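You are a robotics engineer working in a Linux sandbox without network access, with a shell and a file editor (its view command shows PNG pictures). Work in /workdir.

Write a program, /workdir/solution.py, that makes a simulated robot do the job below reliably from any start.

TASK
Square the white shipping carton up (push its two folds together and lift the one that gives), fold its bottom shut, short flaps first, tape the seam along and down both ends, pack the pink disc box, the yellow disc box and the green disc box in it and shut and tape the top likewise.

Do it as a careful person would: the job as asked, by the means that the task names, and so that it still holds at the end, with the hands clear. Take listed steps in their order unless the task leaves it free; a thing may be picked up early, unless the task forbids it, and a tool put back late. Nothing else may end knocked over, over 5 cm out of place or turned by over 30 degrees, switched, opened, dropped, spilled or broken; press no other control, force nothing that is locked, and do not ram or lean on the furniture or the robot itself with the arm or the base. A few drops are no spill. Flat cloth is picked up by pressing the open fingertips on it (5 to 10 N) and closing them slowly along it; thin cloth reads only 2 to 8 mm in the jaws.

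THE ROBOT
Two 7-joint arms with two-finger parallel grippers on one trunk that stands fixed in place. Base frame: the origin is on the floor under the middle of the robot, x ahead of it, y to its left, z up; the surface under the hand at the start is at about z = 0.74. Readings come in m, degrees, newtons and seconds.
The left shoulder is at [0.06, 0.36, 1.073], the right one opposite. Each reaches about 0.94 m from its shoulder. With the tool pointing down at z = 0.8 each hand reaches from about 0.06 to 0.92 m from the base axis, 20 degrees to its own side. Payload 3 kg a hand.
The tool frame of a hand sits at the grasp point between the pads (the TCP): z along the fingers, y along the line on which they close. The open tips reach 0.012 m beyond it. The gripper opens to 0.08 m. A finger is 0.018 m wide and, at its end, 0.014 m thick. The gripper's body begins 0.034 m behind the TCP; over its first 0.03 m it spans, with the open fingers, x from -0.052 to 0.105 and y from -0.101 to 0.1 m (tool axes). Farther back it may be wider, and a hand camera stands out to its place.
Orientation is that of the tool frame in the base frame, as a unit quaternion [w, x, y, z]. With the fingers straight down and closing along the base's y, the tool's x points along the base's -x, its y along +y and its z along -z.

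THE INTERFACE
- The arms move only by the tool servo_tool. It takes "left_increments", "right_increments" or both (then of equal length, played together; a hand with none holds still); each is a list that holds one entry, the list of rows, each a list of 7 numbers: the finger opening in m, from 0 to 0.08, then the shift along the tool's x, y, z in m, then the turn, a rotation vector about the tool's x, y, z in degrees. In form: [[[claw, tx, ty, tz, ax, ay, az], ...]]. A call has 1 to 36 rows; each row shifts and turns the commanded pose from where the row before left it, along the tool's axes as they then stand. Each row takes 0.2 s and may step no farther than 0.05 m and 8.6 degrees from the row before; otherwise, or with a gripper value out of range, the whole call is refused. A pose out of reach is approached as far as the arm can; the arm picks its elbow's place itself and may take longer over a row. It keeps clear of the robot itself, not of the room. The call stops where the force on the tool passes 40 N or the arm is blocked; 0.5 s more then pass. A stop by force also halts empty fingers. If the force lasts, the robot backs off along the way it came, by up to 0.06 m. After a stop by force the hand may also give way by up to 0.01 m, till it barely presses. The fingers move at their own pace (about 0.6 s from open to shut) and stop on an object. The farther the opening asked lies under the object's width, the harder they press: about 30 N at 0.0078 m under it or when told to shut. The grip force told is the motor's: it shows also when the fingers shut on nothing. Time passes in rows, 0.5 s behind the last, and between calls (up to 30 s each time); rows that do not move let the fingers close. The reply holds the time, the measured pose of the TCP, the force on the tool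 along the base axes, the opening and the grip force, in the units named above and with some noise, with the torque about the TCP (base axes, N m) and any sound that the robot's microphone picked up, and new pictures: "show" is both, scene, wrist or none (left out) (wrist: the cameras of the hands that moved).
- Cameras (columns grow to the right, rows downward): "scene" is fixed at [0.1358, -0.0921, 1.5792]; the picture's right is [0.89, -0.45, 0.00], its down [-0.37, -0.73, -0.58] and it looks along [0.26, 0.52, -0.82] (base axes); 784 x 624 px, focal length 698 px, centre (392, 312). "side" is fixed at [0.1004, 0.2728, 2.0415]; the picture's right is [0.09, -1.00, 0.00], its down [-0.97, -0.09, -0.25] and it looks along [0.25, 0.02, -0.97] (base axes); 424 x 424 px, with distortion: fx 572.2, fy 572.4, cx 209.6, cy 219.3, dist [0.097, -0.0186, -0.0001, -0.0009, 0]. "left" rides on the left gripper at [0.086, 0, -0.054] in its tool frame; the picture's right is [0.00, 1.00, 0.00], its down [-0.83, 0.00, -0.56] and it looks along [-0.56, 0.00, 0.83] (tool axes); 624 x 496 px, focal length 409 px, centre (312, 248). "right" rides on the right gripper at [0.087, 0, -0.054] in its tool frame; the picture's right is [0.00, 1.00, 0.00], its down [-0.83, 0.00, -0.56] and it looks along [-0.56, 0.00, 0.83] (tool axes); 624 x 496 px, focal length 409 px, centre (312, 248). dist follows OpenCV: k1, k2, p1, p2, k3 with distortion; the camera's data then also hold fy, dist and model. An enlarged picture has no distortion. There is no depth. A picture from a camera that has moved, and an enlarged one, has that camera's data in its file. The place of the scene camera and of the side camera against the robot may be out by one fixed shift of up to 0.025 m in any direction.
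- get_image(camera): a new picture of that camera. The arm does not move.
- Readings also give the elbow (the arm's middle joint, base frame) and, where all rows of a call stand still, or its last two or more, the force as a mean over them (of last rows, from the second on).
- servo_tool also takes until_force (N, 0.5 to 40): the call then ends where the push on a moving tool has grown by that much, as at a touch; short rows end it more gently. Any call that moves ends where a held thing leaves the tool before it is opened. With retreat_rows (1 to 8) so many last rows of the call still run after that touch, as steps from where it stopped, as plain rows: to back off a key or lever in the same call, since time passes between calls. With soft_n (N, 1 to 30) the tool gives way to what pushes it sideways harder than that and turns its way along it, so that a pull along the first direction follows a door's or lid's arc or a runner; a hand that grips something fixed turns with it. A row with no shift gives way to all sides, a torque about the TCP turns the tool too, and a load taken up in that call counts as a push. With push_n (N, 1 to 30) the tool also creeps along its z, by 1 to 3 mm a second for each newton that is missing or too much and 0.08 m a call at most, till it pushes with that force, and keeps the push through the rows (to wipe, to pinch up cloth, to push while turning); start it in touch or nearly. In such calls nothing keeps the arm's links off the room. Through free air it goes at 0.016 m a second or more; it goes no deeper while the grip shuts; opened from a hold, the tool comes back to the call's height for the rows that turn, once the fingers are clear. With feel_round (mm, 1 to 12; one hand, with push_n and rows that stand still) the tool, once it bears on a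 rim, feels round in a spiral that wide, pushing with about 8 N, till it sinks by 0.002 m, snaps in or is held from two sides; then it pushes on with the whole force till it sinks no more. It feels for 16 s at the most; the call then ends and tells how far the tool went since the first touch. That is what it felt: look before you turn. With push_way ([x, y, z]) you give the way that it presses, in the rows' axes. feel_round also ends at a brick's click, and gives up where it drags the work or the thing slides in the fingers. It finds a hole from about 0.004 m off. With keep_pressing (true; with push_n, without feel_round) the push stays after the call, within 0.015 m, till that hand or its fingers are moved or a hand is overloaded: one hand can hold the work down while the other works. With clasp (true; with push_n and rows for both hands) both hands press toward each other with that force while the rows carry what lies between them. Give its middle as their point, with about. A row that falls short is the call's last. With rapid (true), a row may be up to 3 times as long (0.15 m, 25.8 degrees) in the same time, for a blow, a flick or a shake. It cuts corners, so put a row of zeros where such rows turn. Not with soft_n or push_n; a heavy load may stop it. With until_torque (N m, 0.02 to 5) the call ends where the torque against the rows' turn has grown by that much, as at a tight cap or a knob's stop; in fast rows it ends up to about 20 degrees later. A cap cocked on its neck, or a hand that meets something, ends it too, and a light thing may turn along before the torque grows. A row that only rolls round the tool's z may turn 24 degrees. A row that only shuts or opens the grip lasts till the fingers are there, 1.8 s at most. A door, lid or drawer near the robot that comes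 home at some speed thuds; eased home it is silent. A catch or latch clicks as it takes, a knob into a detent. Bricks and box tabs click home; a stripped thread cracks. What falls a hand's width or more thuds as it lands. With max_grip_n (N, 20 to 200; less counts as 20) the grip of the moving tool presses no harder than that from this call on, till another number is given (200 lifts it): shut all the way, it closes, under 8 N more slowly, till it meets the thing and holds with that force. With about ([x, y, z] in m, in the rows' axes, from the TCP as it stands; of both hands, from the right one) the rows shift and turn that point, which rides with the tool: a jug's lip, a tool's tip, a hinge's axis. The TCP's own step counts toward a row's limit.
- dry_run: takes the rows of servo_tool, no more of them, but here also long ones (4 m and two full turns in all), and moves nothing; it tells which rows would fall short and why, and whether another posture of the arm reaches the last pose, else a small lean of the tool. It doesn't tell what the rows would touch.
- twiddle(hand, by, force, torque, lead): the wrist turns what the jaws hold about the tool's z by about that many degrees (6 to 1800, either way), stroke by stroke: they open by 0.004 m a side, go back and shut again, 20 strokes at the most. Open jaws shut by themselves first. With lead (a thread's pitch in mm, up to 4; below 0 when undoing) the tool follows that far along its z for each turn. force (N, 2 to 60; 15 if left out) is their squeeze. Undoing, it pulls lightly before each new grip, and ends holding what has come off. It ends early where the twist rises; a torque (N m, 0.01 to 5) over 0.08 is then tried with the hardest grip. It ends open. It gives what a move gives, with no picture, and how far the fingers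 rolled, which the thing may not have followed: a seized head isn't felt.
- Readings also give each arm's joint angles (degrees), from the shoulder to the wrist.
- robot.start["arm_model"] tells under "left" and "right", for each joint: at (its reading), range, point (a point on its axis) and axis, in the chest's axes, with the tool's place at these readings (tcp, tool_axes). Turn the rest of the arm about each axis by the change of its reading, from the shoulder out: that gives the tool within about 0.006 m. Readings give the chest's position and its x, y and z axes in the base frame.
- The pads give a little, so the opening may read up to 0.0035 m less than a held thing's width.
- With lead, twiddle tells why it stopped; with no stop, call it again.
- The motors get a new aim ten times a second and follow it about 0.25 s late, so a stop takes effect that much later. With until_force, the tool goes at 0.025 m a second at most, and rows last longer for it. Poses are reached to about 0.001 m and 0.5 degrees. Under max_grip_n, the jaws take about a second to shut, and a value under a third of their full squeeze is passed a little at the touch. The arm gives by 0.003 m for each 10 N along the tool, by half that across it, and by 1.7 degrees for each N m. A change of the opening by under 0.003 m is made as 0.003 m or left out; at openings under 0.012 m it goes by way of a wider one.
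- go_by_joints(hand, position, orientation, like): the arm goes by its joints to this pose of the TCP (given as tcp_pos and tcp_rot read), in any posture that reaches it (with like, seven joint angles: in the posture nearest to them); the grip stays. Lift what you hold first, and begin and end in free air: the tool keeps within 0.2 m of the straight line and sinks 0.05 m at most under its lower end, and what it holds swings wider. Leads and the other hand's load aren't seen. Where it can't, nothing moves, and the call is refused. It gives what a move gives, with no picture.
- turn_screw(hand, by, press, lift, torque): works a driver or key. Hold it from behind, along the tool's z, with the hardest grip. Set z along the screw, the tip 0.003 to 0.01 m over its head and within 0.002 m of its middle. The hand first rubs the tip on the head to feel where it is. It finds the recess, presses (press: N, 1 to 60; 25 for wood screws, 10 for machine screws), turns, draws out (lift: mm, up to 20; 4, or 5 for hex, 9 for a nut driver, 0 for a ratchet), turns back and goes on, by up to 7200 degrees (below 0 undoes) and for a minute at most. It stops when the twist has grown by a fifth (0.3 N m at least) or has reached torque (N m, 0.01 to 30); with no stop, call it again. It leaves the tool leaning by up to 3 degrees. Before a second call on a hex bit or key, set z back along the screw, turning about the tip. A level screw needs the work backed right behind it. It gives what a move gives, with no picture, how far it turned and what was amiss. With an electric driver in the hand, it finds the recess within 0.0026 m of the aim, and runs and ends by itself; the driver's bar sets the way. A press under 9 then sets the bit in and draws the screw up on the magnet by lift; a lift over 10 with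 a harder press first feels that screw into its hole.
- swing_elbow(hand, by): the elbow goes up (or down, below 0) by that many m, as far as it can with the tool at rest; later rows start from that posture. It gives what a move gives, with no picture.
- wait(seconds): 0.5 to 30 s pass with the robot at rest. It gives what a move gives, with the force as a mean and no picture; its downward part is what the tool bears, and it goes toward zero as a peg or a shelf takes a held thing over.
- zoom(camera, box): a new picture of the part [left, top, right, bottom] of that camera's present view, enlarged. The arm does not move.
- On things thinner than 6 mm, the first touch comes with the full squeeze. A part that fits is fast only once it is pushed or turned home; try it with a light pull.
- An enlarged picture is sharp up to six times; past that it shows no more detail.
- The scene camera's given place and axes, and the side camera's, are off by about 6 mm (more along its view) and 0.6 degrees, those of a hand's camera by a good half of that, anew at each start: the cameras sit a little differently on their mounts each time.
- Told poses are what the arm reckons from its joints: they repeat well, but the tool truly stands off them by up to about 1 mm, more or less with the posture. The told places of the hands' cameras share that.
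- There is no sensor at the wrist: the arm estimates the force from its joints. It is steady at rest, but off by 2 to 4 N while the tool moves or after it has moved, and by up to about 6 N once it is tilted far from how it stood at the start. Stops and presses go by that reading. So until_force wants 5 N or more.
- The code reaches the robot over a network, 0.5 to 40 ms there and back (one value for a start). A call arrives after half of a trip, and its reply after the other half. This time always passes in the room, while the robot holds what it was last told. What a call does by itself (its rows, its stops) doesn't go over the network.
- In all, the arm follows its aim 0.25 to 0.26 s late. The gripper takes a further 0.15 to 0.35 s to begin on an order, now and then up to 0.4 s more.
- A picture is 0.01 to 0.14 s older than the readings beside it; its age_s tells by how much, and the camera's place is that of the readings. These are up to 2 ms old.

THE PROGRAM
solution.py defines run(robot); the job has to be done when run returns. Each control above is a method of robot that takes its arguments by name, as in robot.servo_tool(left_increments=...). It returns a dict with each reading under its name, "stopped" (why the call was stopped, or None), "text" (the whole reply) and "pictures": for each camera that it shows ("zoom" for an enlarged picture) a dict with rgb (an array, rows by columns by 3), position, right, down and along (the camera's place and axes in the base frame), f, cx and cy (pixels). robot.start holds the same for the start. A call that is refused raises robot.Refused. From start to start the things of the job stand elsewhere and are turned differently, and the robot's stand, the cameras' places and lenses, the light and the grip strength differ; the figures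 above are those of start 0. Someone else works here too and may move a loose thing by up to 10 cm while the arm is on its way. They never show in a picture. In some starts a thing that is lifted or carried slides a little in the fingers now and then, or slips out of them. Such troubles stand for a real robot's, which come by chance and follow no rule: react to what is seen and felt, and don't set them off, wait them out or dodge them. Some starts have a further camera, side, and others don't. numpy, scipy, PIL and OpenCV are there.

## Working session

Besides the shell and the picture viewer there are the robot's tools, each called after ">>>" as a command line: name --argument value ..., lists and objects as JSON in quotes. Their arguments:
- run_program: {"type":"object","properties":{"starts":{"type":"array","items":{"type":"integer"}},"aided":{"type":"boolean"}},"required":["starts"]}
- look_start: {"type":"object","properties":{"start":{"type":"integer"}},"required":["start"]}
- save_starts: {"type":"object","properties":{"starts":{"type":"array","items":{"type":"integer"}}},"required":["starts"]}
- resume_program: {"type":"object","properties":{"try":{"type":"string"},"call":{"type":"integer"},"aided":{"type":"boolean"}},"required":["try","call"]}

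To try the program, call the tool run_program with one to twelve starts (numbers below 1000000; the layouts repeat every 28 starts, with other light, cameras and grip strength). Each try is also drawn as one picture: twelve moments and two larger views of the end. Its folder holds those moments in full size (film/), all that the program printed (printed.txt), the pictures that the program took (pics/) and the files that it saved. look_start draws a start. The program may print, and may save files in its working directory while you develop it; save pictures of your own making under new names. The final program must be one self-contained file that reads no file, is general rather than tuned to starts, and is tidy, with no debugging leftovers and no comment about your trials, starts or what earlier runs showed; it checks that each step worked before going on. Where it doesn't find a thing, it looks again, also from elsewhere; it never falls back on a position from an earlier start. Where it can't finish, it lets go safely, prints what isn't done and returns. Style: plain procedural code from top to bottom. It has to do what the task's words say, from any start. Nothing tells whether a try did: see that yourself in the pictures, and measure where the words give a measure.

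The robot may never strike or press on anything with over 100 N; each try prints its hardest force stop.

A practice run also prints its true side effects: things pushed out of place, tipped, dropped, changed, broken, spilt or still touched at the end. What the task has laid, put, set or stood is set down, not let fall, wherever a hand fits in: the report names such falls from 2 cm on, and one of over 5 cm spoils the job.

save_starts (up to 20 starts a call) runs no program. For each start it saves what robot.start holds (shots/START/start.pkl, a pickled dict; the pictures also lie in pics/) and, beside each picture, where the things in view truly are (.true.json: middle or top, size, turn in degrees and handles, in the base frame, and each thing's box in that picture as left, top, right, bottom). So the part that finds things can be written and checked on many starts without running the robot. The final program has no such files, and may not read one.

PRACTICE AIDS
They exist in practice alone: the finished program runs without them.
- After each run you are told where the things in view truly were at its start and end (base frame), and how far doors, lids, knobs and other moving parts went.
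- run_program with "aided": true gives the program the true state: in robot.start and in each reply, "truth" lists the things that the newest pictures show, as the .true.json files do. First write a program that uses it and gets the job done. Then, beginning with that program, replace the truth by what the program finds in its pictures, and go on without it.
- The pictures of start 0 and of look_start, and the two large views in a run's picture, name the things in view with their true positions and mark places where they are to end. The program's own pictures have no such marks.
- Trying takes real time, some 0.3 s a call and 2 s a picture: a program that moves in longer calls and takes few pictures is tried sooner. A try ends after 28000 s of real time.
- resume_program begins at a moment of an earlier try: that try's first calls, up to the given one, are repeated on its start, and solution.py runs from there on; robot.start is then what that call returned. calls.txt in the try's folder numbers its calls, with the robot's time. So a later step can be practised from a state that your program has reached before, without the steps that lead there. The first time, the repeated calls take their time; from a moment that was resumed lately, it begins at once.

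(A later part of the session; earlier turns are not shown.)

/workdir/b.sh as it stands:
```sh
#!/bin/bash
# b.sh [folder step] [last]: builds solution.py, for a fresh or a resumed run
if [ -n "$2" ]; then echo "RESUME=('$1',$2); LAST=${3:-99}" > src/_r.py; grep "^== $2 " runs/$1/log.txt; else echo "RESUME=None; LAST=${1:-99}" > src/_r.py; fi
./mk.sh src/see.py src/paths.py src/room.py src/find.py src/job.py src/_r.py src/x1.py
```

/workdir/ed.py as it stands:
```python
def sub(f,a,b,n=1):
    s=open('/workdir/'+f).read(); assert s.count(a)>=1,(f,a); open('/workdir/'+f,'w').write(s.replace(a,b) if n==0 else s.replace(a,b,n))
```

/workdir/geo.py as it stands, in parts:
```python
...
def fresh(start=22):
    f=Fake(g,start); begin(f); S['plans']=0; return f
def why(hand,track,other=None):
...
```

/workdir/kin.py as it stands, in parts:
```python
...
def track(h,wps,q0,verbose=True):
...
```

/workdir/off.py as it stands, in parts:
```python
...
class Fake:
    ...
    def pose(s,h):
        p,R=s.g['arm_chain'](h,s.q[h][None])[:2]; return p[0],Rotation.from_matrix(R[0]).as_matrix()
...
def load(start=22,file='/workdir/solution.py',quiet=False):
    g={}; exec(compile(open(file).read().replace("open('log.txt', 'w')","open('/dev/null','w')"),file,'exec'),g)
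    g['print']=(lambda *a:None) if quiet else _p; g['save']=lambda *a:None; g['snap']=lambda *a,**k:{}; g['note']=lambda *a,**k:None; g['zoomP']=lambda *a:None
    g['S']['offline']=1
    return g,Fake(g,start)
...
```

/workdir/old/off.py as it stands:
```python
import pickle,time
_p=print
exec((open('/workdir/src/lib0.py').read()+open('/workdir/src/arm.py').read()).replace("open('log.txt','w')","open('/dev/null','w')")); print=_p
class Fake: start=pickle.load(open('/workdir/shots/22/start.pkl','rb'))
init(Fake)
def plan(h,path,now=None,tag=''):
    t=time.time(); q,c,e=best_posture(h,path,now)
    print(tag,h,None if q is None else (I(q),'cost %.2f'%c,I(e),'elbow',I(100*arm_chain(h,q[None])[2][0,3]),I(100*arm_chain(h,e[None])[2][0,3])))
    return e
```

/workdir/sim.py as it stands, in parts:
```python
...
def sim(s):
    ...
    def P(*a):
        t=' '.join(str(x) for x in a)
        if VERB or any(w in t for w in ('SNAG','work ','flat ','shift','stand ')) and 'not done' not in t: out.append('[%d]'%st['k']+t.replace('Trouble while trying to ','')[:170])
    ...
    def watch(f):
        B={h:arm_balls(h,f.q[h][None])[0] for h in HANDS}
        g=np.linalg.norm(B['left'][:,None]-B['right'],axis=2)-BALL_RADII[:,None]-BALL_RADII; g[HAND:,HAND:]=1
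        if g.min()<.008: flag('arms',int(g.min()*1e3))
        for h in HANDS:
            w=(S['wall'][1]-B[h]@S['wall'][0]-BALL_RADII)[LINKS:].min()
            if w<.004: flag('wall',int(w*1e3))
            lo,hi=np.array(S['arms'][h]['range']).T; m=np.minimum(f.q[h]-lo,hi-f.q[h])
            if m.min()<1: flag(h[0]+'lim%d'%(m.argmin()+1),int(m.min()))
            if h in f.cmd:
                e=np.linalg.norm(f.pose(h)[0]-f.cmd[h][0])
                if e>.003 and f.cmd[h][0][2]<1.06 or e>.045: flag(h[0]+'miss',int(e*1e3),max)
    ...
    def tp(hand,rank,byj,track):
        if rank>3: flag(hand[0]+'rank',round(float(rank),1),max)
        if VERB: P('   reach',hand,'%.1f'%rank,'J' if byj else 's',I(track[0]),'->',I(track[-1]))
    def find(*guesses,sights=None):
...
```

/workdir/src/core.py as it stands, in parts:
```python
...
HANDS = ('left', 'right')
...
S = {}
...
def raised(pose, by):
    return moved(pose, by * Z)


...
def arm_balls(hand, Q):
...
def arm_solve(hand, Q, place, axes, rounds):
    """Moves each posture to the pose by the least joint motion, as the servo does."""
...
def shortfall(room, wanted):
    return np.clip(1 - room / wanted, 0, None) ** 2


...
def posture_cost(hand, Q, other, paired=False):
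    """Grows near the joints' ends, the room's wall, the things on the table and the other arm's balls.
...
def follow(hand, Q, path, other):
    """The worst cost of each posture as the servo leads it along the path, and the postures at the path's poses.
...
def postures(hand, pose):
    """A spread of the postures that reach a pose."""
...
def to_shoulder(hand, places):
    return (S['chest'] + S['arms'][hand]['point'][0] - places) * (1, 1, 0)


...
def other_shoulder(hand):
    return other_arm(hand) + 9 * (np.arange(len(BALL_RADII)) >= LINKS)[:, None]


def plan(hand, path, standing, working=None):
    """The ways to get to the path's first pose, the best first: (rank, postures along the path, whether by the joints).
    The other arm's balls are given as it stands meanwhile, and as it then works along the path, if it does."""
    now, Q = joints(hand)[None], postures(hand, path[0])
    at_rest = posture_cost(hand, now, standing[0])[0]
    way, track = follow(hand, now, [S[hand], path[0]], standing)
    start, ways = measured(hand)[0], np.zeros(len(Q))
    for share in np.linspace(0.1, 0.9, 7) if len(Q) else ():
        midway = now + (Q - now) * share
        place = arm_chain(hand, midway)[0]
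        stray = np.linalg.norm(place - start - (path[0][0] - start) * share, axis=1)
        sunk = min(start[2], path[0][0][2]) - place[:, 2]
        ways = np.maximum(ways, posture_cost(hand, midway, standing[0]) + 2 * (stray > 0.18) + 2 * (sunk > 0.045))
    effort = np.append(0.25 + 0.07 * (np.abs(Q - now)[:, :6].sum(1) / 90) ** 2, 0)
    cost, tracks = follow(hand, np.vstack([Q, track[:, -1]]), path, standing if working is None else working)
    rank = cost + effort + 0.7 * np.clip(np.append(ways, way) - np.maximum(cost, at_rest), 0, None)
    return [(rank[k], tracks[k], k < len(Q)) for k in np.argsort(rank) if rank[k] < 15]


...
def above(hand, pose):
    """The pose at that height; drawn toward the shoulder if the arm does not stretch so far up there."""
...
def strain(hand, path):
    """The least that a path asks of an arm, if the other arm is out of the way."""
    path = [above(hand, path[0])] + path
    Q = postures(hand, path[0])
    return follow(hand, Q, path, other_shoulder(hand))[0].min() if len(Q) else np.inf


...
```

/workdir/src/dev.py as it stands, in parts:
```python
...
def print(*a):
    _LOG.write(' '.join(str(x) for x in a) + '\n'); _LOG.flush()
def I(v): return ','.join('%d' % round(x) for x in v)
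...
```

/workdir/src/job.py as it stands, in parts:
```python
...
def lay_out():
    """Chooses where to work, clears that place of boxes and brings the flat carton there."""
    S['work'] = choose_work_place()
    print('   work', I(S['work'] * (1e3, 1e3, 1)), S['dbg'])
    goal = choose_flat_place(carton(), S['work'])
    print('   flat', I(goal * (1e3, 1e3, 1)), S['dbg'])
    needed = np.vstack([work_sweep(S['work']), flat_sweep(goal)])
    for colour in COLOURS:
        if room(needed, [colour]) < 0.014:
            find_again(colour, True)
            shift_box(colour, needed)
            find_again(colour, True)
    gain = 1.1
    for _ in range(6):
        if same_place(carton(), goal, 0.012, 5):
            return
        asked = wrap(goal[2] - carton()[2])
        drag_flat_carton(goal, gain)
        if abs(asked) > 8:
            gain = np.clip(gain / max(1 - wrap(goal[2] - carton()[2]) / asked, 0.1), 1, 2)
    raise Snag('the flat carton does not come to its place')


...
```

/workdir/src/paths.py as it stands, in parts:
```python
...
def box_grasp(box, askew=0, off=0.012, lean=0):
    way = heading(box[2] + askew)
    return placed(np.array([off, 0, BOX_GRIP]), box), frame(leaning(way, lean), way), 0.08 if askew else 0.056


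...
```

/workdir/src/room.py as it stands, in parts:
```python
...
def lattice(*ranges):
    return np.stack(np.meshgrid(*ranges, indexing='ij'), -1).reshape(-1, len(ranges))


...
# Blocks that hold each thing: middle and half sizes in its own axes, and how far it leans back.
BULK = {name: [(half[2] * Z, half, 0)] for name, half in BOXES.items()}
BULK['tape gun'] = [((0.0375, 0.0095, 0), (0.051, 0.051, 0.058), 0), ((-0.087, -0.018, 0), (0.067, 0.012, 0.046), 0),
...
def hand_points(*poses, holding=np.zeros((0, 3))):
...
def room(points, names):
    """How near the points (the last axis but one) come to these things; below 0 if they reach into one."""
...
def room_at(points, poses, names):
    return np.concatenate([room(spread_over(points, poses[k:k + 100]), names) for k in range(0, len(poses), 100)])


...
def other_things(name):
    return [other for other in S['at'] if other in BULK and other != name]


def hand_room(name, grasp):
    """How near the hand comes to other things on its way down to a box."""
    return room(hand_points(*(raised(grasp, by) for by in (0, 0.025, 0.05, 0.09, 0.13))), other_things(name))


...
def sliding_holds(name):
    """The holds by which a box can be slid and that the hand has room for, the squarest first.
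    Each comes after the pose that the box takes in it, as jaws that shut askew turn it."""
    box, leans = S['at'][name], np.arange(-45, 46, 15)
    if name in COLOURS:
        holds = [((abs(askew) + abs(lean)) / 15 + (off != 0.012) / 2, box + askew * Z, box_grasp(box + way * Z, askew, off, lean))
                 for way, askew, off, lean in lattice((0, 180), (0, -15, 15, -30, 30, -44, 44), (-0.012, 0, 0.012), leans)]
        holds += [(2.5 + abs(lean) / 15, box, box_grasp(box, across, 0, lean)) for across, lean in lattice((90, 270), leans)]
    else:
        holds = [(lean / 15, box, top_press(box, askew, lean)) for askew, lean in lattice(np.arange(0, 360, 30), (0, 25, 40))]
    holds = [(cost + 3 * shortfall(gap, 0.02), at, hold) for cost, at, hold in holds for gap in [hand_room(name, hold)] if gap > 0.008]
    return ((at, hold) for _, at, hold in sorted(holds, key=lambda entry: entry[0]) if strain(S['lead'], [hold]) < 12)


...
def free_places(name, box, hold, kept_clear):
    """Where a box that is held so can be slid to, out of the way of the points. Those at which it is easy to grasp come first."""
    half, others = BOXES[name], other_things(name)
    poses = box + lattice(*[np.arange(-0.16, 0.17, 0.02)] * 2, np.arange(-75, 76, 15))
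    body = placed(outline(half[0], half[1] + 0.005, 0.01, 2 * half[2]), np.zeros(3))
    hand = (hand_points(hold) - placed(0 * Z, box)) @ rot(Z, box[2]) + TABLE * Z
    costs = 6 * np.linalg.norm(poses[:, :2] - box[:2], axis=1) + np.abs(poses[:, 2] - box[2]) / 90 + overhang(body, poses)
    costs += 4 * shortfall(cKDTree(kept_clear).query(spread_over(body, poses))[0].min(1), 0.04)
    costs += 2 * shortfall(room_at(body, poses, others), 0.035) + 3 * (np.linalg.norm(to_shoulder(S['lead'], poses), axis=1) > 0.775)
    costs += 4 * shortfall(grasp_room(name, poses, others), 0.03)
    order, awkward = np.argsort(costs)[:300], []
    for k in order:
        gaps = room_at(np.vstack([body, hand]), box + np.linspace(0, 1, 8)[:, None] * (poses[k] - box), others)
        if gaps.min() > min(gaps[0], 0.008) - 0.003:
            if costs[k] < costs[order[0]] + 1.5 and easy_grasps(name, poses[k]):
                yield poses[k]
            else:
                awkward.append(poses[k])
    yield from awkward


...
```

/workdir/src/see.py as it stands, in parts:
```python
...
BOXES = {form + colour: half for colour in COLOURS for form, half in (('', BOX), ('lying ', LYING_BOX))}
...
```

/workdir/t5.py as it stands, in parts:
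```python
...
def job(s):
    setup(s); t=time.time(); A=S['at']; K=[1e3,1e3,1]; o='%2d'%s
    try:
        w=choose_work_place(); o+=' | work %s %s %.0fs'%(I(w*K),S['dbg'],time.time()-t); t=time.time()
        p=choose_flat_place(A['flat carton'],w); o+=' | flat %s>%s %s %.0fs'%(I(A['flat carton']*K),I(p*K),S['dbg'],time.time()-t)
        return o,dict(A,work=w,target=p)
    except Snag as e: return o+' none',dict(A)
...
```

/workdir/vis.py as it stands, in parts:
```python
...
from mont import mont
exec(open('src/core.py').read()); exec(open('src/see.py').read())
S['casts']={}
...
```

View /workdir/runs/089_start36/film.png

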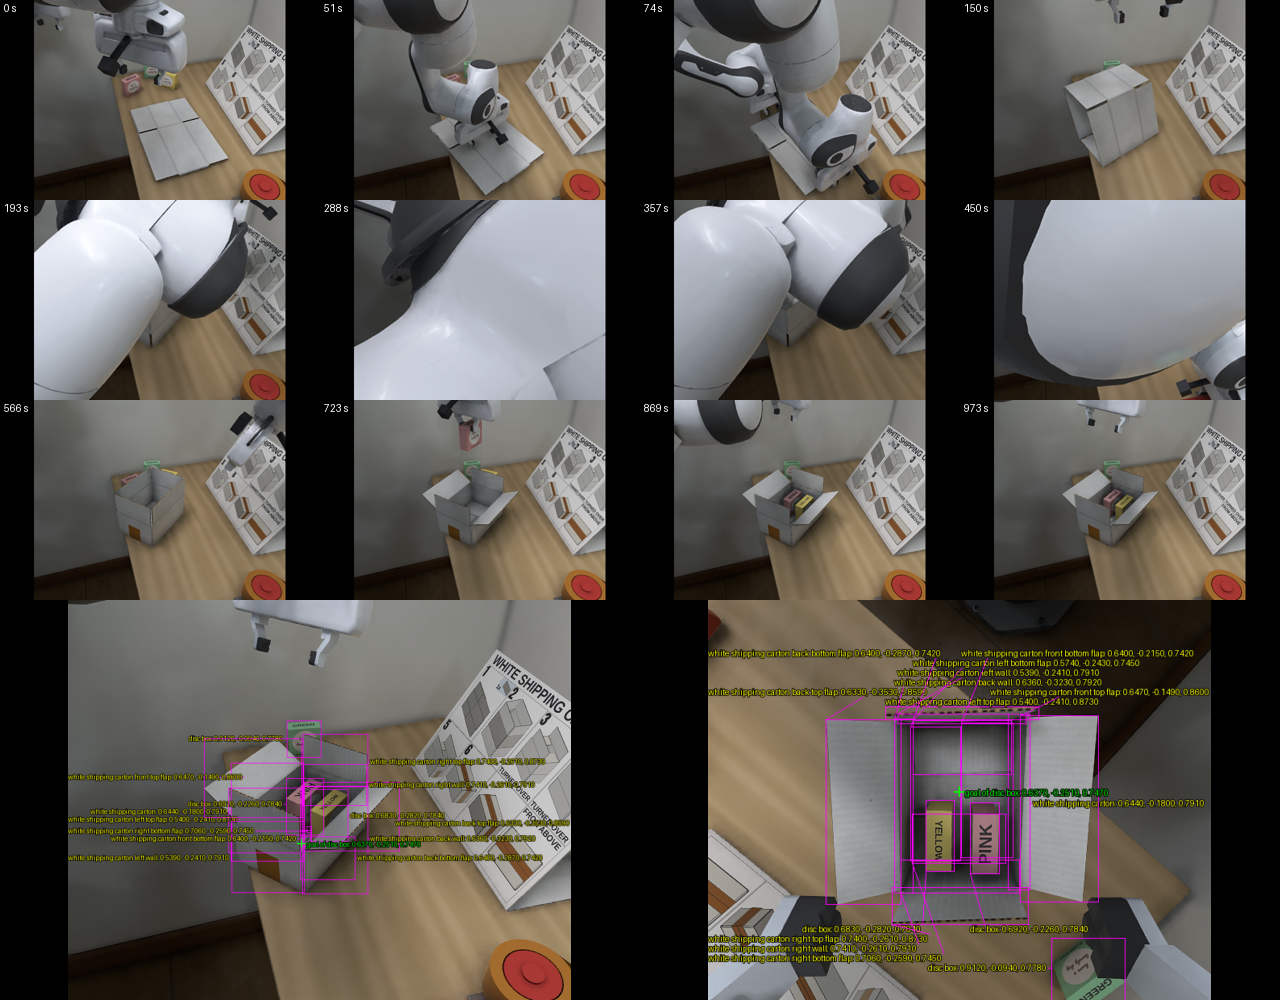

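```bash
cd /workdir && sed -n '300,352p' runs/089_start36/calls.txt | cut -c1-110 | awk 'NR%3==1'; ls runs/091_start36; head -5 runs/091_start36/calls.txt | cut -c1-200
```

```text
300 739.5 s servo_tool
303 745.4 s servo_tool
306 749.1 s servo_tool
309 753.0 s get_image
312 781.2 s get_image
315 784.8 s get_image
318 787.2 s servo_tool
321 796.3 s servo_tool
324 801.7 s servo_tool
327 810.1 s servo_tool
330 818.1 s servo_tool
333 820.7 s get_image
336 824.2 s servo_tool
339 835.6 s servo_tool
342 838.3 s get_image
345 850.7 s servo_tool
348 855.9 s servo_tool
351 858.8 s servo_tool
calls.txt
film
film.png
g47.pkl
g48.pkl
g49.pkl
g50.pkl
g51.pkl
g52.pkl
g53.pkl
g54.pkl
g55.pkl
g56.pkl
g57.pkl
g58.pkl
g59.pkl
g60.pkl
g61.pkl
g62.pkl
log.txt
pics
printed.txt
s02_snag.pkl
s02_snag.png
s03_snag.pkl
s03_snag.png
s04_snag.pkl
s04_snag.png
s05_snag.pkl
s05_snag.png
solution.py
state13.pkl
1 1.0 s servo_tool
2 2.4 s servo_tool
3 5.2 s servo_tool
4 5.3 s get_image
5 5.3 s get_image
```

```bash
cd /workdir && cat > t22.py <<'E'
from t5 import *
import geo; G=geo.g
fresh(8); S.update(pickle.load(open('runs/089_start36/state13.pkl','rb'))); S['offline']=1
A=S['at']; print({k:I(v*np.r_[1e3,1e3,np.ones(len(v)-2)]) for k,v in A.items()})
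box=A['green']
for across in (90,270):
  for lean in (-75,-60,-45,-30,30,45,60,75):
    h=box_grasp(box,across,0,lean)
    gaps={n:int(1e3*room(hand_points(*(raised(h,by) for by in (0,.025,.05,.09,.13))),[n])) for n in other_things('green')}
    Q=postures('right',h); c=posture_cost('right',Q,other_shoulder('right')[0]) if len(Q) else [99]
    print(across,lean,gaps,'strain %.1f'%strain('right',[h]),'pose %.1f'%min(c),I(Q[np.argmin(c)]) if len(Q) else '',I(above('right',h)[0]*1e3),len(postures('right',above('right',h))))
E
python3 t22.py
```

```text
{'wall': '818,85,-45', 'green': '911,-92,127', 'tape gun': '492,-640,310', 'leaflet': '818,-479,-49', 'standing carton': '640,-249,-6,-3,2,0,-58,-59'}
90 -75 {'wall': 50, 'tape gun': 344, 'leaflet': 154, 'standing carton': -56} strain 42.4 pose 42.4 6,84,32,38,101,14,-141 911,-92,1180 39
90 -60 {'wall': 49, 'tape gun': 379, 'leaflet': 163, 'standing carton': -8} strain 53.8 pose 53.8 20,80,-1,40,88,15,-95 911,-92,1155 40
90 -45 {'wall': 49, 'tape gun': 437, 'leaflet': 167, 'standing carton': 19} strain 53.8 pose 53.8 -2,86,42,44,-32,18,-21 911,-92,1126 43
90 -30 {'wall': 46, 'tape gun': 490, 'leaflet': 173, 'standing carton': 37} strain 53.7 pose 99.0  873,-104,1096 35
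90 30 {'wall': -118, 'tape gun': 565, 'leaflet': 195, 'standing carton': 92} strain inf pose 99.0  911,-92,1096 0
90 45 {'wall': -169, 'tape gun': 595, 'leaflet': 200, 'standing carton': 120} strain inf pose 99.0  911,-92,1096 0
90 60 {'wall': -204, 'tape gun': 601, 'leaflet': 204, 'standing carton': 131} strain inf pose 99.0  911,-92,1098 0
90 75 {'wall': -221, 'tape gun': 602, 'leaflet': 200, 'standing carton': 132} strain inf pose 99.0  911,-92,1100 0
270 -75 {'wall': -221, 'tape gun': 602, 'leaflet': 200, 'standing carton': 132} strain inf pose 99.0  911,-92,1180 0
270 -60 {'wall': -204, 'tape gun': 601, 'leaflet': 204, 'standing carton': 131} strain inf pose 99.0  911,-92,1155 0
270 -45 {'wall': -169, 'tape gun': 601, 'leaflet': 200, 'standing carton': 131} strain inf pose 99.0  911,-92,1126 0
270 -30 {'wall': -118, 'tape gun': 602, 'leaflet': 195, 'standing carton': 130} strain inf pose 99.0  911,-92,1096 0
270 30 {'wall': -1, 'tape gun': 504, 'leaflet': 173, 'standing carton': 60} strain 55.6 pose 99.0  873,-104,1096 22
270 45 {'wall': 26, 'tape gun': 437, 'leaflet': 167, 'standing carton': 19} strain 54.2 pose 54.2 -2,86,42,44,-32,18,-201 911,-92,1096 17
270 60 {'wall': 49, 'tape gun': 379, 'leaflet': 163, 'standing carton': -8} strain 53.7 pose 53.7 20,80,-1,40,88,15,85 911,-92,1098 31
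270 75 {'wall': 50, 'tape gun': 344, 'leaflet': 154, 'standing carton': -56} strain 42.3 pose 42.3 6,84,32,38,101,14,39 911,-92,1100 36
```

```bash
cd /workdir && python3 - <<'E'
from ed import sub
sub('src/room.py','''    costs += 2 * shortfall(room_at(body, poses, others), 0.035) + 3 * (np.linalg.norm(to_shoulder(S['lead'], poses), axis=1) > 0.775)
''','''    costs += 2 * shortfall(room_at(body, poses, others), 0.035) + 3 * (beyond_reach(poses) > 0) + 30 * beyond_reach(poses)
''')
sub('src/room.py','''def hand_room(name, grasp):''','''def beyond_reach(poses):
    """How much farther off they are than the lead hand reaches when it points straight down."""
    return np.maximum(np.linalg.norm(to_shoulder(S['lead'], poses), axis=-1) - 0.775, 0)


def hand_room(name, grasp):''')
sub('src/job.py','''        if room(needed, [colour]) < 0.014:
''','''        if room(needed, [colour]) < 0.014 or beyond_reach(S['at'][colour]) > 0.07:
''')
sub('src/job.py','''"""Chooses where to work, clears that place of boxes and brings the flat carton there."""''','''"""Chooses where to work, clears that place of boxes, fetches far ones while the way is free, and brings the flat carton there."""''')
E
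python3 sim.py -v 8 25 > v/sim_c.txt 2>&1; grep -E "^ 8|^25|shift|SNAG|=" v/sim_c.txt | cut -c1-200
```

```text
 8 FAIL 1
[1]   work 628,-254,-12 7.3+1.7 n=17 gaps 37,66,147,50,27 0.2,0.0,0.0,0.1,0.1,0.1,0.0,0.0,0.0,1.0
[1]   flat 565,-327,-25 1.5+1.6 n=22 gaps 46,110,168,17,94 0.3,1.2,0.0
[1]SNAG the right arm has no posture for the next move
[1]PLAN right now -5,0,8,115,5,70,46 to 810,-195,1098 n=0  servo way 44.6
[1]PLAN left now 18,-11,13,102,9,80,-37 to 494,62,1282 n=44  servo way 0.0
[1]PLAN right now -5,0,8,115,5,70,46 to 596,-315,1095 n=42  servo way 0.0
25 ok
[1]   work 638,-265,-6 6.5+1.8 n=25 gaps 108,52,87,23,47 0.1,0.1,0.1,0.1,0.1,0.1,0.0,0.0,0.0,1.3
[1]   flat 655,-273,-10 1.5+2.1 n=40 gaps 25,-14,65,45,105 0.7,1.3,0.0
[1]   shift yellow 766,-110,147 726,-90,147 askew 0
[1]   shift green 906,-153,-31 806,-153,-31 askew 0
[11]   shift pink 811,-24,73 751,-24,43 askew 0
[12]   shift yellow 726,-90,147 766,-50,103 askew -44
[13]   shift green 806,-153,-31 826,-253,-1 askew 30
1:rrank=13.2 3:rlim4=-72 9:rlim1=-5
```

```bash
cd /workdir && cat > t22.py <<'E'
from t5 import *
import geo; G=geo.g
fresh(8); S.update(pickle.load(open('runs/089_start36/state01.pkl','rb'))); S['offline']=1
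A=S['at']; print({k:I(v*np.r_[1e3,1e3,np.ones(len(v)-2)]) for k,v in A.items()})
box=A['green']
for across in (90,270):
  for lean in (-75,-60,-45,-30,30,45,60,75):
    if (lean>0)!=(across==270): continue
    h=box_grasp(box,across,0,lean)
    gaps={n:int(1e3*room(hand_points(*(raised(h,by) for by in (0,.025,.05,.09,.13))),[n])) for n in other_things('green')}
    Q=postures('right',h); c=posture_cost('right',Q,other_shoulder('right')[0]) if len(Q) else [99]
    print(across,lean,gaps,'strain %.1f'%strain('right',[h]),'pose %.1f'%min(c),I(Q[np.argmin(c)]) if len(Q) else '',I(above('right',h)[0]*1e3),len(postures('right',above('right',h))))
    if len(Q): geo.print=print; why('right',Q[np.argmin(c)][None]); print(I(arm_balls('right',Q[np.argmin(c)][None])[0][:,2]*1e3))
E
python3 t22.py
```

```text
{'wall': '818,85,-45', 'pink': '756,-79,159', 'yellow': '873,-198,94', 'green': '911,-92,127', 'tape gun': '493,-637,310', 'leaflet': '818,-479,-49', 'flat carton': '626,-344,318'}
90 -75 {'wall': 50, 'pink': -1, 'yellow': -1, 'tape gun': 341, 'leaflet': 154, 'flat carton': 62} strain 0.5 pose 0.5 25,80,-17,44,139,29,-129 911,-92,1180 39
  r 25,80,-17,44,139,29,-129       lim q4 18 wall tip 56 low 64
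953,1073,1073,1101,1129,1037,1066,1074,1022,922,885,854,918,874,863,850,829,829,829,739,812
90 -60 {'wall': 49, 'pink': 21, 'yellow': 4, 'tape gun': 376, 'leaflet': 163, 'flat carton': 77} strain 0.6 pose 0.6 5,83,35,45,41,3,-84 911,-92,1155 40
  r 5,83,35,45,41,3,-84            lim q2 15 wall tip 56 low 43
953,1073,1073,1091,1110,1071,1014,1055,1006,898,863,834,907,934,911,886,846,846,846,764,814
90 -45 {'wall': 49, 'pink': 43, 'yellow': 2, 'tape gun': 434, 'leaflet': 167, 'flat carton': 79} strain 0.4 pose 0.4 10,79,16,45,16,16,-44 911,-92,1126 43
  r 10,79,16,45,16,16,-44          lim q2 19 wall tip 55 low 80
953,1073,1073,1102,1132,1068,1040,1074,1020,941,903,871,912,984,952,917,860,860,860,793,815
90 -30 {'wall': 46, 'pink': 44, 'yellow': 4, 'tape gun': 487, 'leaflet': 173, 'flat carton': 97} strain 33.3 pose 99.0  873,-104,1096 35
270 30 {'wall': -1, 'pink': 50, 'yellow': 12, 'tape gun': 501, 'leaflet': 173, 'flat carton': 155} strain 35.1 pose 99.0  873,-104,1096 22
270 45 {'wall': 26, 'pink': 44, 'yellow': 9, 'tape gun': 434, 'leaflet': 167, 'flat carton': 137} strain 1.3 pose 1.3 -2,86,42,44,-32,18,-201 911,-92,1096 17
  r -2,86,42,44,-32,18,-201        lim q7  8 wall cam 26 low 87
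953,1073,1073,1083,1093,1065,998,1040,993,939,906,878,899,984,952,917,860,860,860,925,815
270 60 {'wall': 49, 'pink': 21, 'yellow': 6, 'tape gun': 376, 'leaflet': 163, 'flat carton': 101} strain 0.6 pose 0.6 7,83,32,44,48,5,93 911,-92,1098 31
  r 7,83,32,44,48,5,93             lim q2 16 wall cam 56 low 47
953,1073,1073,1093,1113,1070,1018,1059,1010,902,867,837,911,934,911,886,846,846,846,926,814
270 75 {'wall': 50, 'pink': -1, 'yellow': -1, 'tape gun': 341, 'leaflet': 154, 'flat carton': 62} strain 0.5 pose 0.5 25,80,-17,44,139,29,51 911,-92,1100 36
  r 25,80,-17,44,139,29,51         lim q4 18 wall tip 56 low 64
953,1073,1073,1101,1129,1037,1066,1074,1022,922,886,854,918,874,863,850,829,829,829,918,812
```

```bash
cd /workdir && python3 - <<'E'
from ed import sub
sub('src/room.py','''BULK = {name: [(half[2] * Z, half, 0)] for name, half in BOXES.items()}''','''BULK = {name: [((half[2] - 0.004) * Z, half, 0)] for name, half in BOXES.items()}''')
sub('src/room.py','''lattice((90, 270), leans)]''','''lattice((90, 270), np.arange(-60, 61, 15))]''')
sub('src/job.py','''beyond_reach(S['at'][colour]) > 0.07:''','''beyond_reach(S['at'][colour]) > 0.07 and any(sliding_holds(colour)):''')
E
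python3 sim.py -v 8 25 > v/sim_c.txt 2>&1; grep -E "^ 8|^25|shift|SNAG|=" v/sim_c.txt | cut -c1-200; grep -E "^\[(3|9)\]" v/sim_c.txt | tail -14 | cut -c1-150
```

```text
 8 ok
[1]   work 628,-254,-12 7.3+1.7 n=17 gaps 41,66,147,50,27 0.2,0.0,0.0,0.1,0.1,0.1,0.0,0.0,0.0,1.0
[1]   flat 565,-327,-25 1.5+1.6 n=22 gaps 46,110,168,17,94 0.3,1.2,0.0
[1]   shift green 912,-94,-53 852,-94,-53 askew -90
[11]   shift pink 757,-81,158 737,-61,217 askew 44
[12]   shift yellow 874,-200,93 834,-360,78 askew -15
[13]   shift green 852,-94,-53 772,-54,7 askew 30
25 ok
[1]   work 638,-265,-6 6.5+1.8 n=30 gaps 109,55,87,23,47 0.1,0.1,0.1,0.1,0.1,0.1,0.0,0.0,0.0,1.3
[1]   flat 655,-273,-10 1.5+2.1 n=40 gaps 25,-14,65,45,105 0.7,1.3,0.0
[1]   shift yellow 766,-110,147 726,-90,147 askew 0
[1]   shift green 906,-153,-31 806,-153,-31 askew 0
[11]   shift pink 811,-24,73 751,-24,43 askew 0
[12]   shift yellow 726,-90,147 766,-50,103 askew -44
[13]   shift green 806,-153,-31 826,-253,-1 askew 30
1:rrank=13.2 3:rlim4=-72 9:rlim1=-5
[9]   reach left 0.0 s 26,15,17,80,-3,82,-24 -> 26,15,17,80,-3,82,-24
[9]     truth 
[3]   reach left 0.0 s 21,-12,14,104,8,79,-27 -> 21,-12,14,104,8,79,-27
[3]   reach right 1.4 J -26,-39,44,157,-21,20,-137 -> -21,55,42,53,-18,124,-159
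[3]   stand right 43
[3]   reach right 0.1 s -51,-27,34,121,19,81,-72 -> -51,-27,34,121,19,81,-72
[3]   reach left 0.0 s 26,16,20,79,-4,82,-15 -> 26,16,20,79,-4,82,-15
[3]     truth 
[9]   reach left 0.0 s 30,-12,6,104,6,78,-26 -> 30,-12,6,104,6,78,-26
[9]   reach right 2.9 J 54,-62,-60,159,-83,35,-137 -> 152,-65,-124,56,-31,121,-153
[9]   stand right 45
[9]   reach right 1.4 J 95,-79,-50,115,-59,115,-6 -> 95,-79,-50,115,-59,115,-6
[9]   reach left 0.0 s 34,16,10,79,-2,82,-17 -> 34,16,10,79,-2,82,-17
[9]     truth 
```

```bash
cd /workdir && python3 - <<'E'
import re
s=open('sim.py').read()
s=s.replace("""        if VERB: P('   reach',hand""","""        if os.environ.get('QK')==str(st['k']) and hand=='left': P('   TRACK',' | '.join(I(q) for q in track))
        if VERB: P('   reach',hand""").replace("""        for h in HANDS:
            w=(S""","""        if os.environ.get('QK')==str(st['k']) and np.abs(f.q['left']-st.get('ql',0)).max()>6: st['ql']=f.q['left']; out.append('Q '+I(f.q['left'])+' p '+I(f.pose('left')[0]*1e3))
        for h in HANDS:
            w=(S""").replace("[:170])","[:1700 if 'TRACK' in t else 170])")
open('sim.py','w').write(s)
E
QK=16 python3 sim.py -v 14 > v/sim_c.txt 2>&1; grep -E "^Q|TRACK" v/sim_c.txt | head -42 | cut -c1-900
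```

```text
Q -17,-35,21,130,15,81,-56 p 445,279,1210
Q -18,-34,25,130,17,79,-47 p 449,253,1194
Q -19,-33,30,131,18,77,-37 p 454,228,1177
Q -20,-31,34,131,19,75,-26 p 458,202,1161
Q -22,-29,39,130,20,72,-16 p 463,176,1144
Q -24,-27,45,129,20,70,-5 p 468,151,1128
Q -27,-24,50,128,20,68,6 p 472,125,1111
Q -30,-20,57,126,19,66,17 p 477,99,1095
[16]   TRACK -30,-20,57,126,19,66,17 | -30,-20,57,126,19,66,17 | -24,24,53,137,-36,33,57 | -24,24,53,137,-36,33,57 | -24,24,53,137,-36,33,57 | -24,24,53,137,-36,33,57 | -24,24,53,137,-36,33,57 | -24,24,53,137,-36,33,57 | -36,14,67,138,-22,38,47 | -56,-10,69,146,15,38,0 | -51,20,57,131,37,42,-115 | -37,32,53,129,34,27,-110 | -36,35,51,129,33,25,-111 | -36,35,51,129,33,25,-111 | -36,35,51,129,33,25,-111 | -36,35,51,129,33,25,-111 | -36,35,51,129,33,25,-111 | -36,35,51,129,33,25,-111 | -36,35,51,129,33,25,-111 | -36,35,51,129,33,25,-111
Q -33,-14,63,133,15,54,20 p 477,99,1021
Q -37,-8,69,136,10,48,24 p 477,99,984
Q -41,3,73,138,-5,42,35 p 477,99,947
Q -37,15,68,138,-23,39,48 p 477,99,911
Q -32,19,61,138,-29,36,52 p 477,99,886
Q -26,23,55,137,-36,34,57 p 477,99,856
Q -33,18,63,138,-28,37,51 p 477,99,890
Q -42,13,71,140,-20,38,44 p 479,118,913
Q -54,8,78,142,-13,37,35 p 484,156,917
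Q -62,5,85,144,-8,36,29 p 486,175,919
Q -77,5,97,144,-8,36,27 p 489,194,922
Q -87,11,102,145,-17,38,28 p 494,231,926
Q -93,14,103,146,-22,40,27 p 498,269,931
Q -92,16,101,146,-23,36,21 p 505,266,931
Q -90,18,98,147,-25,33,14 p 511,263,931
Q -87,21,95,147,-26,31,8 p 518,260,931
Q -85,24,91,146,-28,29,1 p 524,257,931
Q -84,28,89,146,-30,27,-5 p 531,255,932
Q -82,32,86,145,-32,27,-12 p 537,252,932
Q -81,37,84,144,-34,27,-18 p 544,249,932
Q -80,42,83,142,-36,28,-25 p 550,246,932
Q -79,47,82,140,-37,30,-33 p 557,243,933
Q -79,52,81,138,-38,32,-40 p 564,240,933
Q -78,57,81,136,-38,35,-48 p 570,237,933
Q -77,62,81,133,-38,38,-55 p 577,234,933
Q -76,66,81,130,-38,42,-63 p 583,231,933
Q -67,66,75,130,-41,35,-59 p 583,183,897
Q -61,66,71,128,-43,30,-57 p 582,151,873
Q -65,64,80,129,-39,36,-55 p 582,151,942
Q -69,62,88,128,-35,42,-54 p 582,151,1000
Q -71,61,95,126,-32,48,-52 p 582,151,1058
Q -72,60,101,122,-29,53,-51 p 582,151,1116
Q -35,-40,33,129,24,85,-65 p 445,279,1210
```

```bash
cd /workdir && grep -E "\?\?|SNAG elbow" runs/08[039]_*/log.txt | cut -c6-170 | head -40
```

```text
083_start45/log.txt:     ?? t=612.5 left drift from 16,1,4,142,25,33,-84 to -19,14,32,146,22,19,-93 not 12,12,3,145,37,22,-103
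089_start36/log.txt:     ?? t=517.9 right drift from -21,66,30,25,36,134,37 to -24,-22,27,119,13,78,-50 not -1,84,-7,-66,27,157,-26
089_start36/log.txt:     ?? t=666.2 right drift from 35,81,-13,24,-13,91,-58 to 41,39,-13,63,-18,93,-60 not 33,79,-14,-10,-16,124,-70
089_start36/log.txt:     ?? t=701.5 right drift from 34,78,-8,26,-18,90,-60 to 38,40,-8,59,-22,95,-63 not 34,76,-3,-6,-27,122,-74
089_start36/log.txt:     ?? t=796.3 right drift from 14,81,-2,26,-12,68,-105 to 1,54,2,78,-10,33,-159 not 4,112,4,-26,-7,79,-166
089_start53/log.txt:     ?? t=1.0 wall gap -742 q=19,14,5,96,-1,70,24 p=641,107,1095
089_start53/log.txt:     ?? t=6.4 wall gap -744 q=19,14,5,93,-1,74,24 p=641,107,1125
089_start53/log.txt:     ?? t=8.8 wall gap -744 q=19,14,5,93,-1,74,24 p=641,107,1125
089_start53/log.txt:     ?? t=15.4 wall gap -744 q=19,13,5,89,-1,78,24 p=640,107,1155
089_start53/log.txt:     ?? t=17.9 wall gap -744 q=19,13,5,89,-1,78,24 p=641,107,1155
089_start53/log.txt:     ?? t=24.6 wall gap -743 q=19,14,5,84,-1,83,24 p=641,106,1186
089_start53/log.txt:     ?? t=27.1 wall gap -743 q=19,14,5,84,-1,83,24 p=641,107,1185
089_start53/log.txt:     ?? t=33.8 wall gap -742 q=19,14,5,78,-1,87,24 p=641,107,1215
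089_start53/log.txt:     ?? t=36.2 wall gap -742 q=19,14,5,78,-1,87,24 p=641,107,1215
```

```bash
cd /workdir && python3 - <<'E'
from ed import sub
sub('src/core.py','''    cost, tracks = follow(hand, np.vstack([Q, track[:, -1]]), path, standing if working is None else working)
    rank = cost + effort + 0.7 * np.clip(np.append(ways, way) - np.maximum(cost, at_rest), 0, None)
    return [(rank[k], tracks[k], k < len(Q)) for k in np.argsort(rank) if rank[k] < 15]
''','''    other = standing if working is None else working
    cost, tracks = follow(hand, np.vstack([Q, track[:, -1]]), path, other)
    rank = cost + effort + 0.7 * np.clip(np.append(ways, way) - np.maximum(cost, at_rest), 0, None)
    best = np.argsort(rank)[:12]
    nudged = arm_solve(hand, np.vstack([tracks[best, 0] + (0, 0, by, 0, 0, 0, 0) for by in (-9, 9)]), *path[0][:2], 4)[0]
    rank[best] += 0.1 * np.clip(follow(hand, nudged, path, other)[0].reshape(2, -1).max(0) - cost[best], 0, 30)
    return [(rank[k], tracks[k], k < len(Q)) for k in best[np.argsort(rank[best])] if rank[k] < 15]
''')
sub('src/core.py','''    The other arm's balls are given as it stands meanwhile, and as it then works along the path, if it does."""''','''    The other arm's balls are given as it stands meanwhile, and as it then works along the path, if it does.
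    A posture ranks worse if the path would go badly from one just beside it."""''')
E
(nohup python3 sim.py 14 22 11 21 3 16 17 0 1 2 4 5 6 7 8 9 10 12 13 15 18 19 20 23 24 25 26 27 > v/sim_b.txt 2>&1 &) ; sleep 10; ./b.sh 089_start38 11; sed -n '/^== 11/,$p' runs/089_start38/log.txt | head -20 | cut -c1-200; awk '$2>655 && $2<690' runs/089_start38/calls.txt
```

```text
== 11 pack the pink box t=616 call=236 g=25 cpu=69
== 11 pack the pink box t=616 call=236 g=25 cpu=69
  see pink 528,449,156 q0.80 err 0,-1,0
  again pink 527,449,155 q0.70 err -1,-1,-1
   shift pink 528,449,156 568,389,156 askew -15
  again pink 528,450,156 q0.60 err 0,0,0
  see pink 567,390,149 q0.73 err -1,0,-1
  again pink 567,390,149 q0.87 err -1,0,-1
  again pink 568,391,149 q0.86 err 0,1,-1
     !! t=669.5 heard: thud
     !! t=669.5 stopped in row 5 (left hand): the held thing left the tool; the commanded pose is now the measured one
SNAG Trouble while trying to pack the pink box: a move was stopped: stopped in row 5 (left hand): the held thing left the tool; the commanded pose is now the measured one.
   <snag> ftf=-59 btf=-60 rw=90 fbf=90 rbf=90 lbf=90 bbf=90 | C 590,173,791 yaw 0 tilt 90
[snag] t=669.5 | L p=602,220,1094 e=0,0,0 F=-1,0,0 g=0.0 q=7,1,8,114,0,65,4 | R p=390,-180,1282 e=0,0,0 F=1,1,-2 q=20,-38,4,125,8,83,-32
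  see stancart 589,101,0,0,2,-1,-59,-60 q0.73 err -1,-1,0
     truth  btf=-60 ftf=-59 | C 590,173,791 yaw 0 tilt 90
     inside [0.0, 0.0]
     inside [0.0]
SNAG not done pack the pink box
  see pink 600,264,165 q0.64 err -1,-1,0
SNAG Trouble while trying to pack the pink box: the left arm has no posture for the next move.
255 656.8 s servo_tool
256 656.8 s get_image
257 659.4 s servo_tool
258 659.4 s get_image
259 660.4 s servo_tool
260 661.9 s servo_tool
261 663.6 s servo_tool
262 668.0 s servo_tool
263 669.5 s servo_tool
264 669.5 s get_image
265 671.1 s wait
266 672.8 s servo_tool
267 675.3 s servo_tool
268 677.0 s servo_tool
269 677.8 s servo_tool
270 678.5 s servo_tool
271 680.1 s servo_tool
272 681.9 s servo_tool
273 681.9 s get_image
274 681.9 s get_image
275 684.6 s servo_tool
276 686.8 s servo_tool
277 686.8 s get_image
278 687.6 s servo_tool
279 689.8 s servo_tool
280 689.8 s get_image
```

>>> resume_program --try "089_start38" --call 272 --aided true

```text
start 38: the program ran to its end; ended at 765 s after 65 calls; force stops 0; side effects: none; picture: runs/092_start38/film.png
truly, at the start (base frame, m): white shipping carton middle [0.728, 0.163, 0.741], turned -108.0 degrees; disc box middle [0.528, 0.45, 0.778], turned -24.0 degrees; white shipping carton inside top [0.686, 0.177, 0.813], turned -108.0 degrees; disc box middle [0.52, 0.248, 0.778], turned -56.0 degrees; disc box middle [0.635, 0.448, 0.778], turned -62.0 degrees; white shipping carton back bottom flap middle [0.605, 0.056, 0.75], turned to 0.0 degrees (shut 90.0, open 0.0); white shipping carton right bottom flap middle [0.599, 0.026, 0.744], turned to -0.0 degrees (shut 90.0, open 0.0); red tape gun middle [0.616, -0.161, 0.769], turned 17.0 degrees; white shipping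 carton right wall middle [0.677, 0.001, 0.744], turned to 2.0 degrees (shut 90.0, open 0.0); white shipping carton back wall middle [0.686, 0.03, 0.75], turned to 178.0 degrees (shut 90.0, open 0.0); white shipping carton front bottom flap middle [0.647, 0.189, 0.741], turned to 0.0 degrees (shut 90.0, open 0.0); white shipping carton right top flap middle [0.755, -0.023, 0.744], turned to -0.0 degrees (shut 90.0, open 0.0); white shipping carton left bottom flap middle [0.659, 0.217, 0.747], turned to 0.0 degrees (shut 90.0, open 0.0); white shipping carton back top flap middle [0.768, 0.004, 0.75], turned to 0.0 degrees (shut 90.0, open 0.0)
truly, at the end (base frame, m): white shipping carton middle [0.59, 0.173, 0.791], turned 0.0 degrees; disc box middle [0.601, 0.265, 0.778], turned -15.0 degrees; white shipping carton inside top [0.59, 0.101, 0.747], turned 0.0 degrees; disc box middle [0.479, 0.367, 0.778], turned -70.0 degrees; disc box middle [0.635, 0.448, 0.778], turned -62.0 degrees; white shipping carton left top flap middle [0.489, 0.101, 0.873], turned to 0.4 degrees (shut 90.0, open 0.0); white shipping carton right top flap middle [0.691, 0.101, 0.873], turned to 0.9 degrees (shut 90.0, open 0.0); white shipping carton back top flap middle [0.59, -0.001, 0.859], turned to -59.7 degrees (shut 90.0, open 0.0); white shipping carton front top flap middle [0.59, 0.203, 0.86], turned to -59.0 degrees (shut 90.0, open 0.0); white shipping carton back wall middle [0.59, 0.03, 0.791], turned to 90.2 degrees (shut 90.0, open 0.0); white shipping carton left wall middle [0.489, 0.101, 0.791], turned to 89.8 degrees (shut 90.0, open 0.0); white shipping carton right wall middle [0.692, 0.101, 0.791], turned to 89.8 degrees (shut 90.0, open 0.0); white shipping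 carton left bottom flap middle [0.524, 0.101, 0.745], turned to 89.8 degrees (shut 90.0, open 0.0); white shipping carton back bottom flap middle [0.59, 0.065, 0.742], turned to 90.0 degrees (shut 90.0, open 0.0); white shipping carton front bottom flap middle [0.59, 0.137, 0.742], turned to 90.2 degrees (shut 90.0, open 0.0); white shipping carton right bottom flap middle [0.656, 0.101, 0.745], turned to 89.8 degrees (shut 90.0, open 0.0)
truly, parts that move: white shipping carton back bottom flap turns from 90 (shut) to 0 (open) degrees: 0 at the start, -1.6 to 90.4 on the way, 90 at the end; white shipping carton right bottom flap turns from 90 (shut) to 0 (open) degrees: -0 at the start, -0 to 111.2 on the way, 89.8 at the end; white shipping carton right wall turns from 90 (shut) to 0 (open) degrees: 2 at the start, 2 to 130.5 on the way, 89.8 at the end; white shipping carton back wall turns from 90 (shut) to 0 (open) degrees: 178 at the start, 49.5 to 178 on the way, 90.2 at the end; white shipping carton front bottom flap turns from 90 (shut) to 0 (open) degrees: 0 at the start, -1.5 to 90.3 on the way, 90.2 at the end; white shipping carton right top flap turns from 90 (shut) to 0 (open) degrees: -0 at the start, -0 to 1.1 on the way, 0.9 at the end; white shipping carton left bottom flap turns from 90 (shut) to 0 (open) degrees: 0 at the start, 0 to 107.1 on the way, 89.8 at the end; white shipping carton back top flap turns from 90 (shut) to 0 (open) degrees: 0 at the start, -109 to 2.6 on the way, -59.7 at the end
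```

```bash
cd /workdir && cut -c1-190 runs/092_start38/log.txt | head -12; cat > t22.py <<'E'
from t5 import *
import geo; G=geo.g
fresh(10); S.update(pickle.load(open('runs/089_start38/state11.pkl','rb'))); S['offline']=1
A=S['at']; A['pink']=np.array([.600,.264,165]); print({k:I(v*np.r_[1e3,1e3,np.ones(len(v)-2)]) for k,v in A.items()})
box=A['pink']; R=[]
for way, askew, off, lean in list(lattice((0, 180), (0, -15, 15, -30, 30, -44, 44), (-0.012, 0, 0.012), np.arange(-45,46,15)))+list(lattice([0],(90,270),[0],np.arange(-75,76,15))):
    h=box_grasp(box+way*Z,askew,off,lean)
    gaps={n:int(1e3*room(hand_points(*(raised(h,by) for by in (0,.025,.05,.09,.13))),[n])) for n in other_things('pink')}
    R.append((min(gaps.values()),min(gaps,key=gaps.get),way,askew,off,lean,h))
for r in sorted(R,key=lambda r:-r[0])[:14]: print(r[:6],'%.1f'%strain('left',[r[6]]))
E
python3 t22.py
```

```text
== 11 pack the pink box t=682 call=236 g=25 cpu=0
  see pink 600,264,164 q0.73 err -1,-1,-1
SNAG Trouble while trying to pack the pink box: the left arm has no posture for the next move.
   <snag> ftf=-59 lw=90 | C 590,173,791 yaw 0 tilt 90
[snag] t=686.3 | L p=420,400,1098 e=-1,0,0 F=0,0,-1 q=-11,-31,3,144,4,73,16 | R p=389,-180,1282 e=0,0,0 F=0,0,0 q=20,-38,4,125,8,83,-32
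  see stancart 589,101,0,0,2,-1,-60,-60 q0.73 err -1,-1,0
     truth  ftf=-59 btf=-60 | C 590,173,791 yaw 0 tilt 90
     inside [0.0, 0.0]
     inside [0.0]
SNAG not done pack the pink box
  see pink 600,265,165 q0.65 err -1,0,0
SNAG Trouble while trying to pack the pink box: the left arm has no posture for the next move.
{'wall': '420,539,0', 'pink': '600,264,165', 'yellow': '478,366,110', 'green': '634,448,116', 'tape gun': '614,-161,16', 'leaflet': '868,177,-6', 'standing carton': '589,100,0,0,2,-1,-59,-60'}
(2, 'standing carton', np.int64(0), np.int64(90), np.int64(0), np.int64(30)) 0.0
(2, 'standing carton', np.int64(0), np.int64(270), np.int64(0), np.int64(-30)) 0.0
(1, 'standing carton', np.int64(0), np.int64(90), np.int64(0), np.int64(45)) 0.1
(1, 'standing carton', np.int64(0), np.int64(90), np.int64(0), np.int64(60)) 2.9
(1, 'standing carton', np.int64(0), np.int64(270), np.int64(0), np.int64(-60)) 2.9
(1, 'standing carton', np.int64(0), np.int64(270), np.int64(0), np.int64(-45)) 0.1
(-4, 'standing carton', np.int64(0), np.int64(90), np.int64(0), np.int64(15)) 0.0
(-7, 'standing carton', np.float64(0.0), np.float64(-44.0), np.float64(0.012), np.float64(-30.0)) 0.0
(-7, 'standing carton', np.float64(180.0), np.float64(-44.0), np.float64(-0.012), np.float64(30.0)) 0.1
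(-7, 'green', np.int64(0), np.int64(90), np.int64(0), np.int64(75)) 11.6
(-7, 'green', np.int64(0), np.int64(270), np.int64(0), np.int64(-75)) 11.6
(-8, 'standing carton', np.float64(0.0), np.float64(-44.0), np.float64(0.012), np.float64(-45.0)) 0.1
(-8, 'standing carton', np.float64(180.0), np.float64(-44.0), np.float64(-0.012), np.float64(45.0)) 0.1
(-10, 'standing carton', np.float64(0.0), np.float64(-44.0), np.float64(0.0), np.float64(-45.0)) 0.1
```

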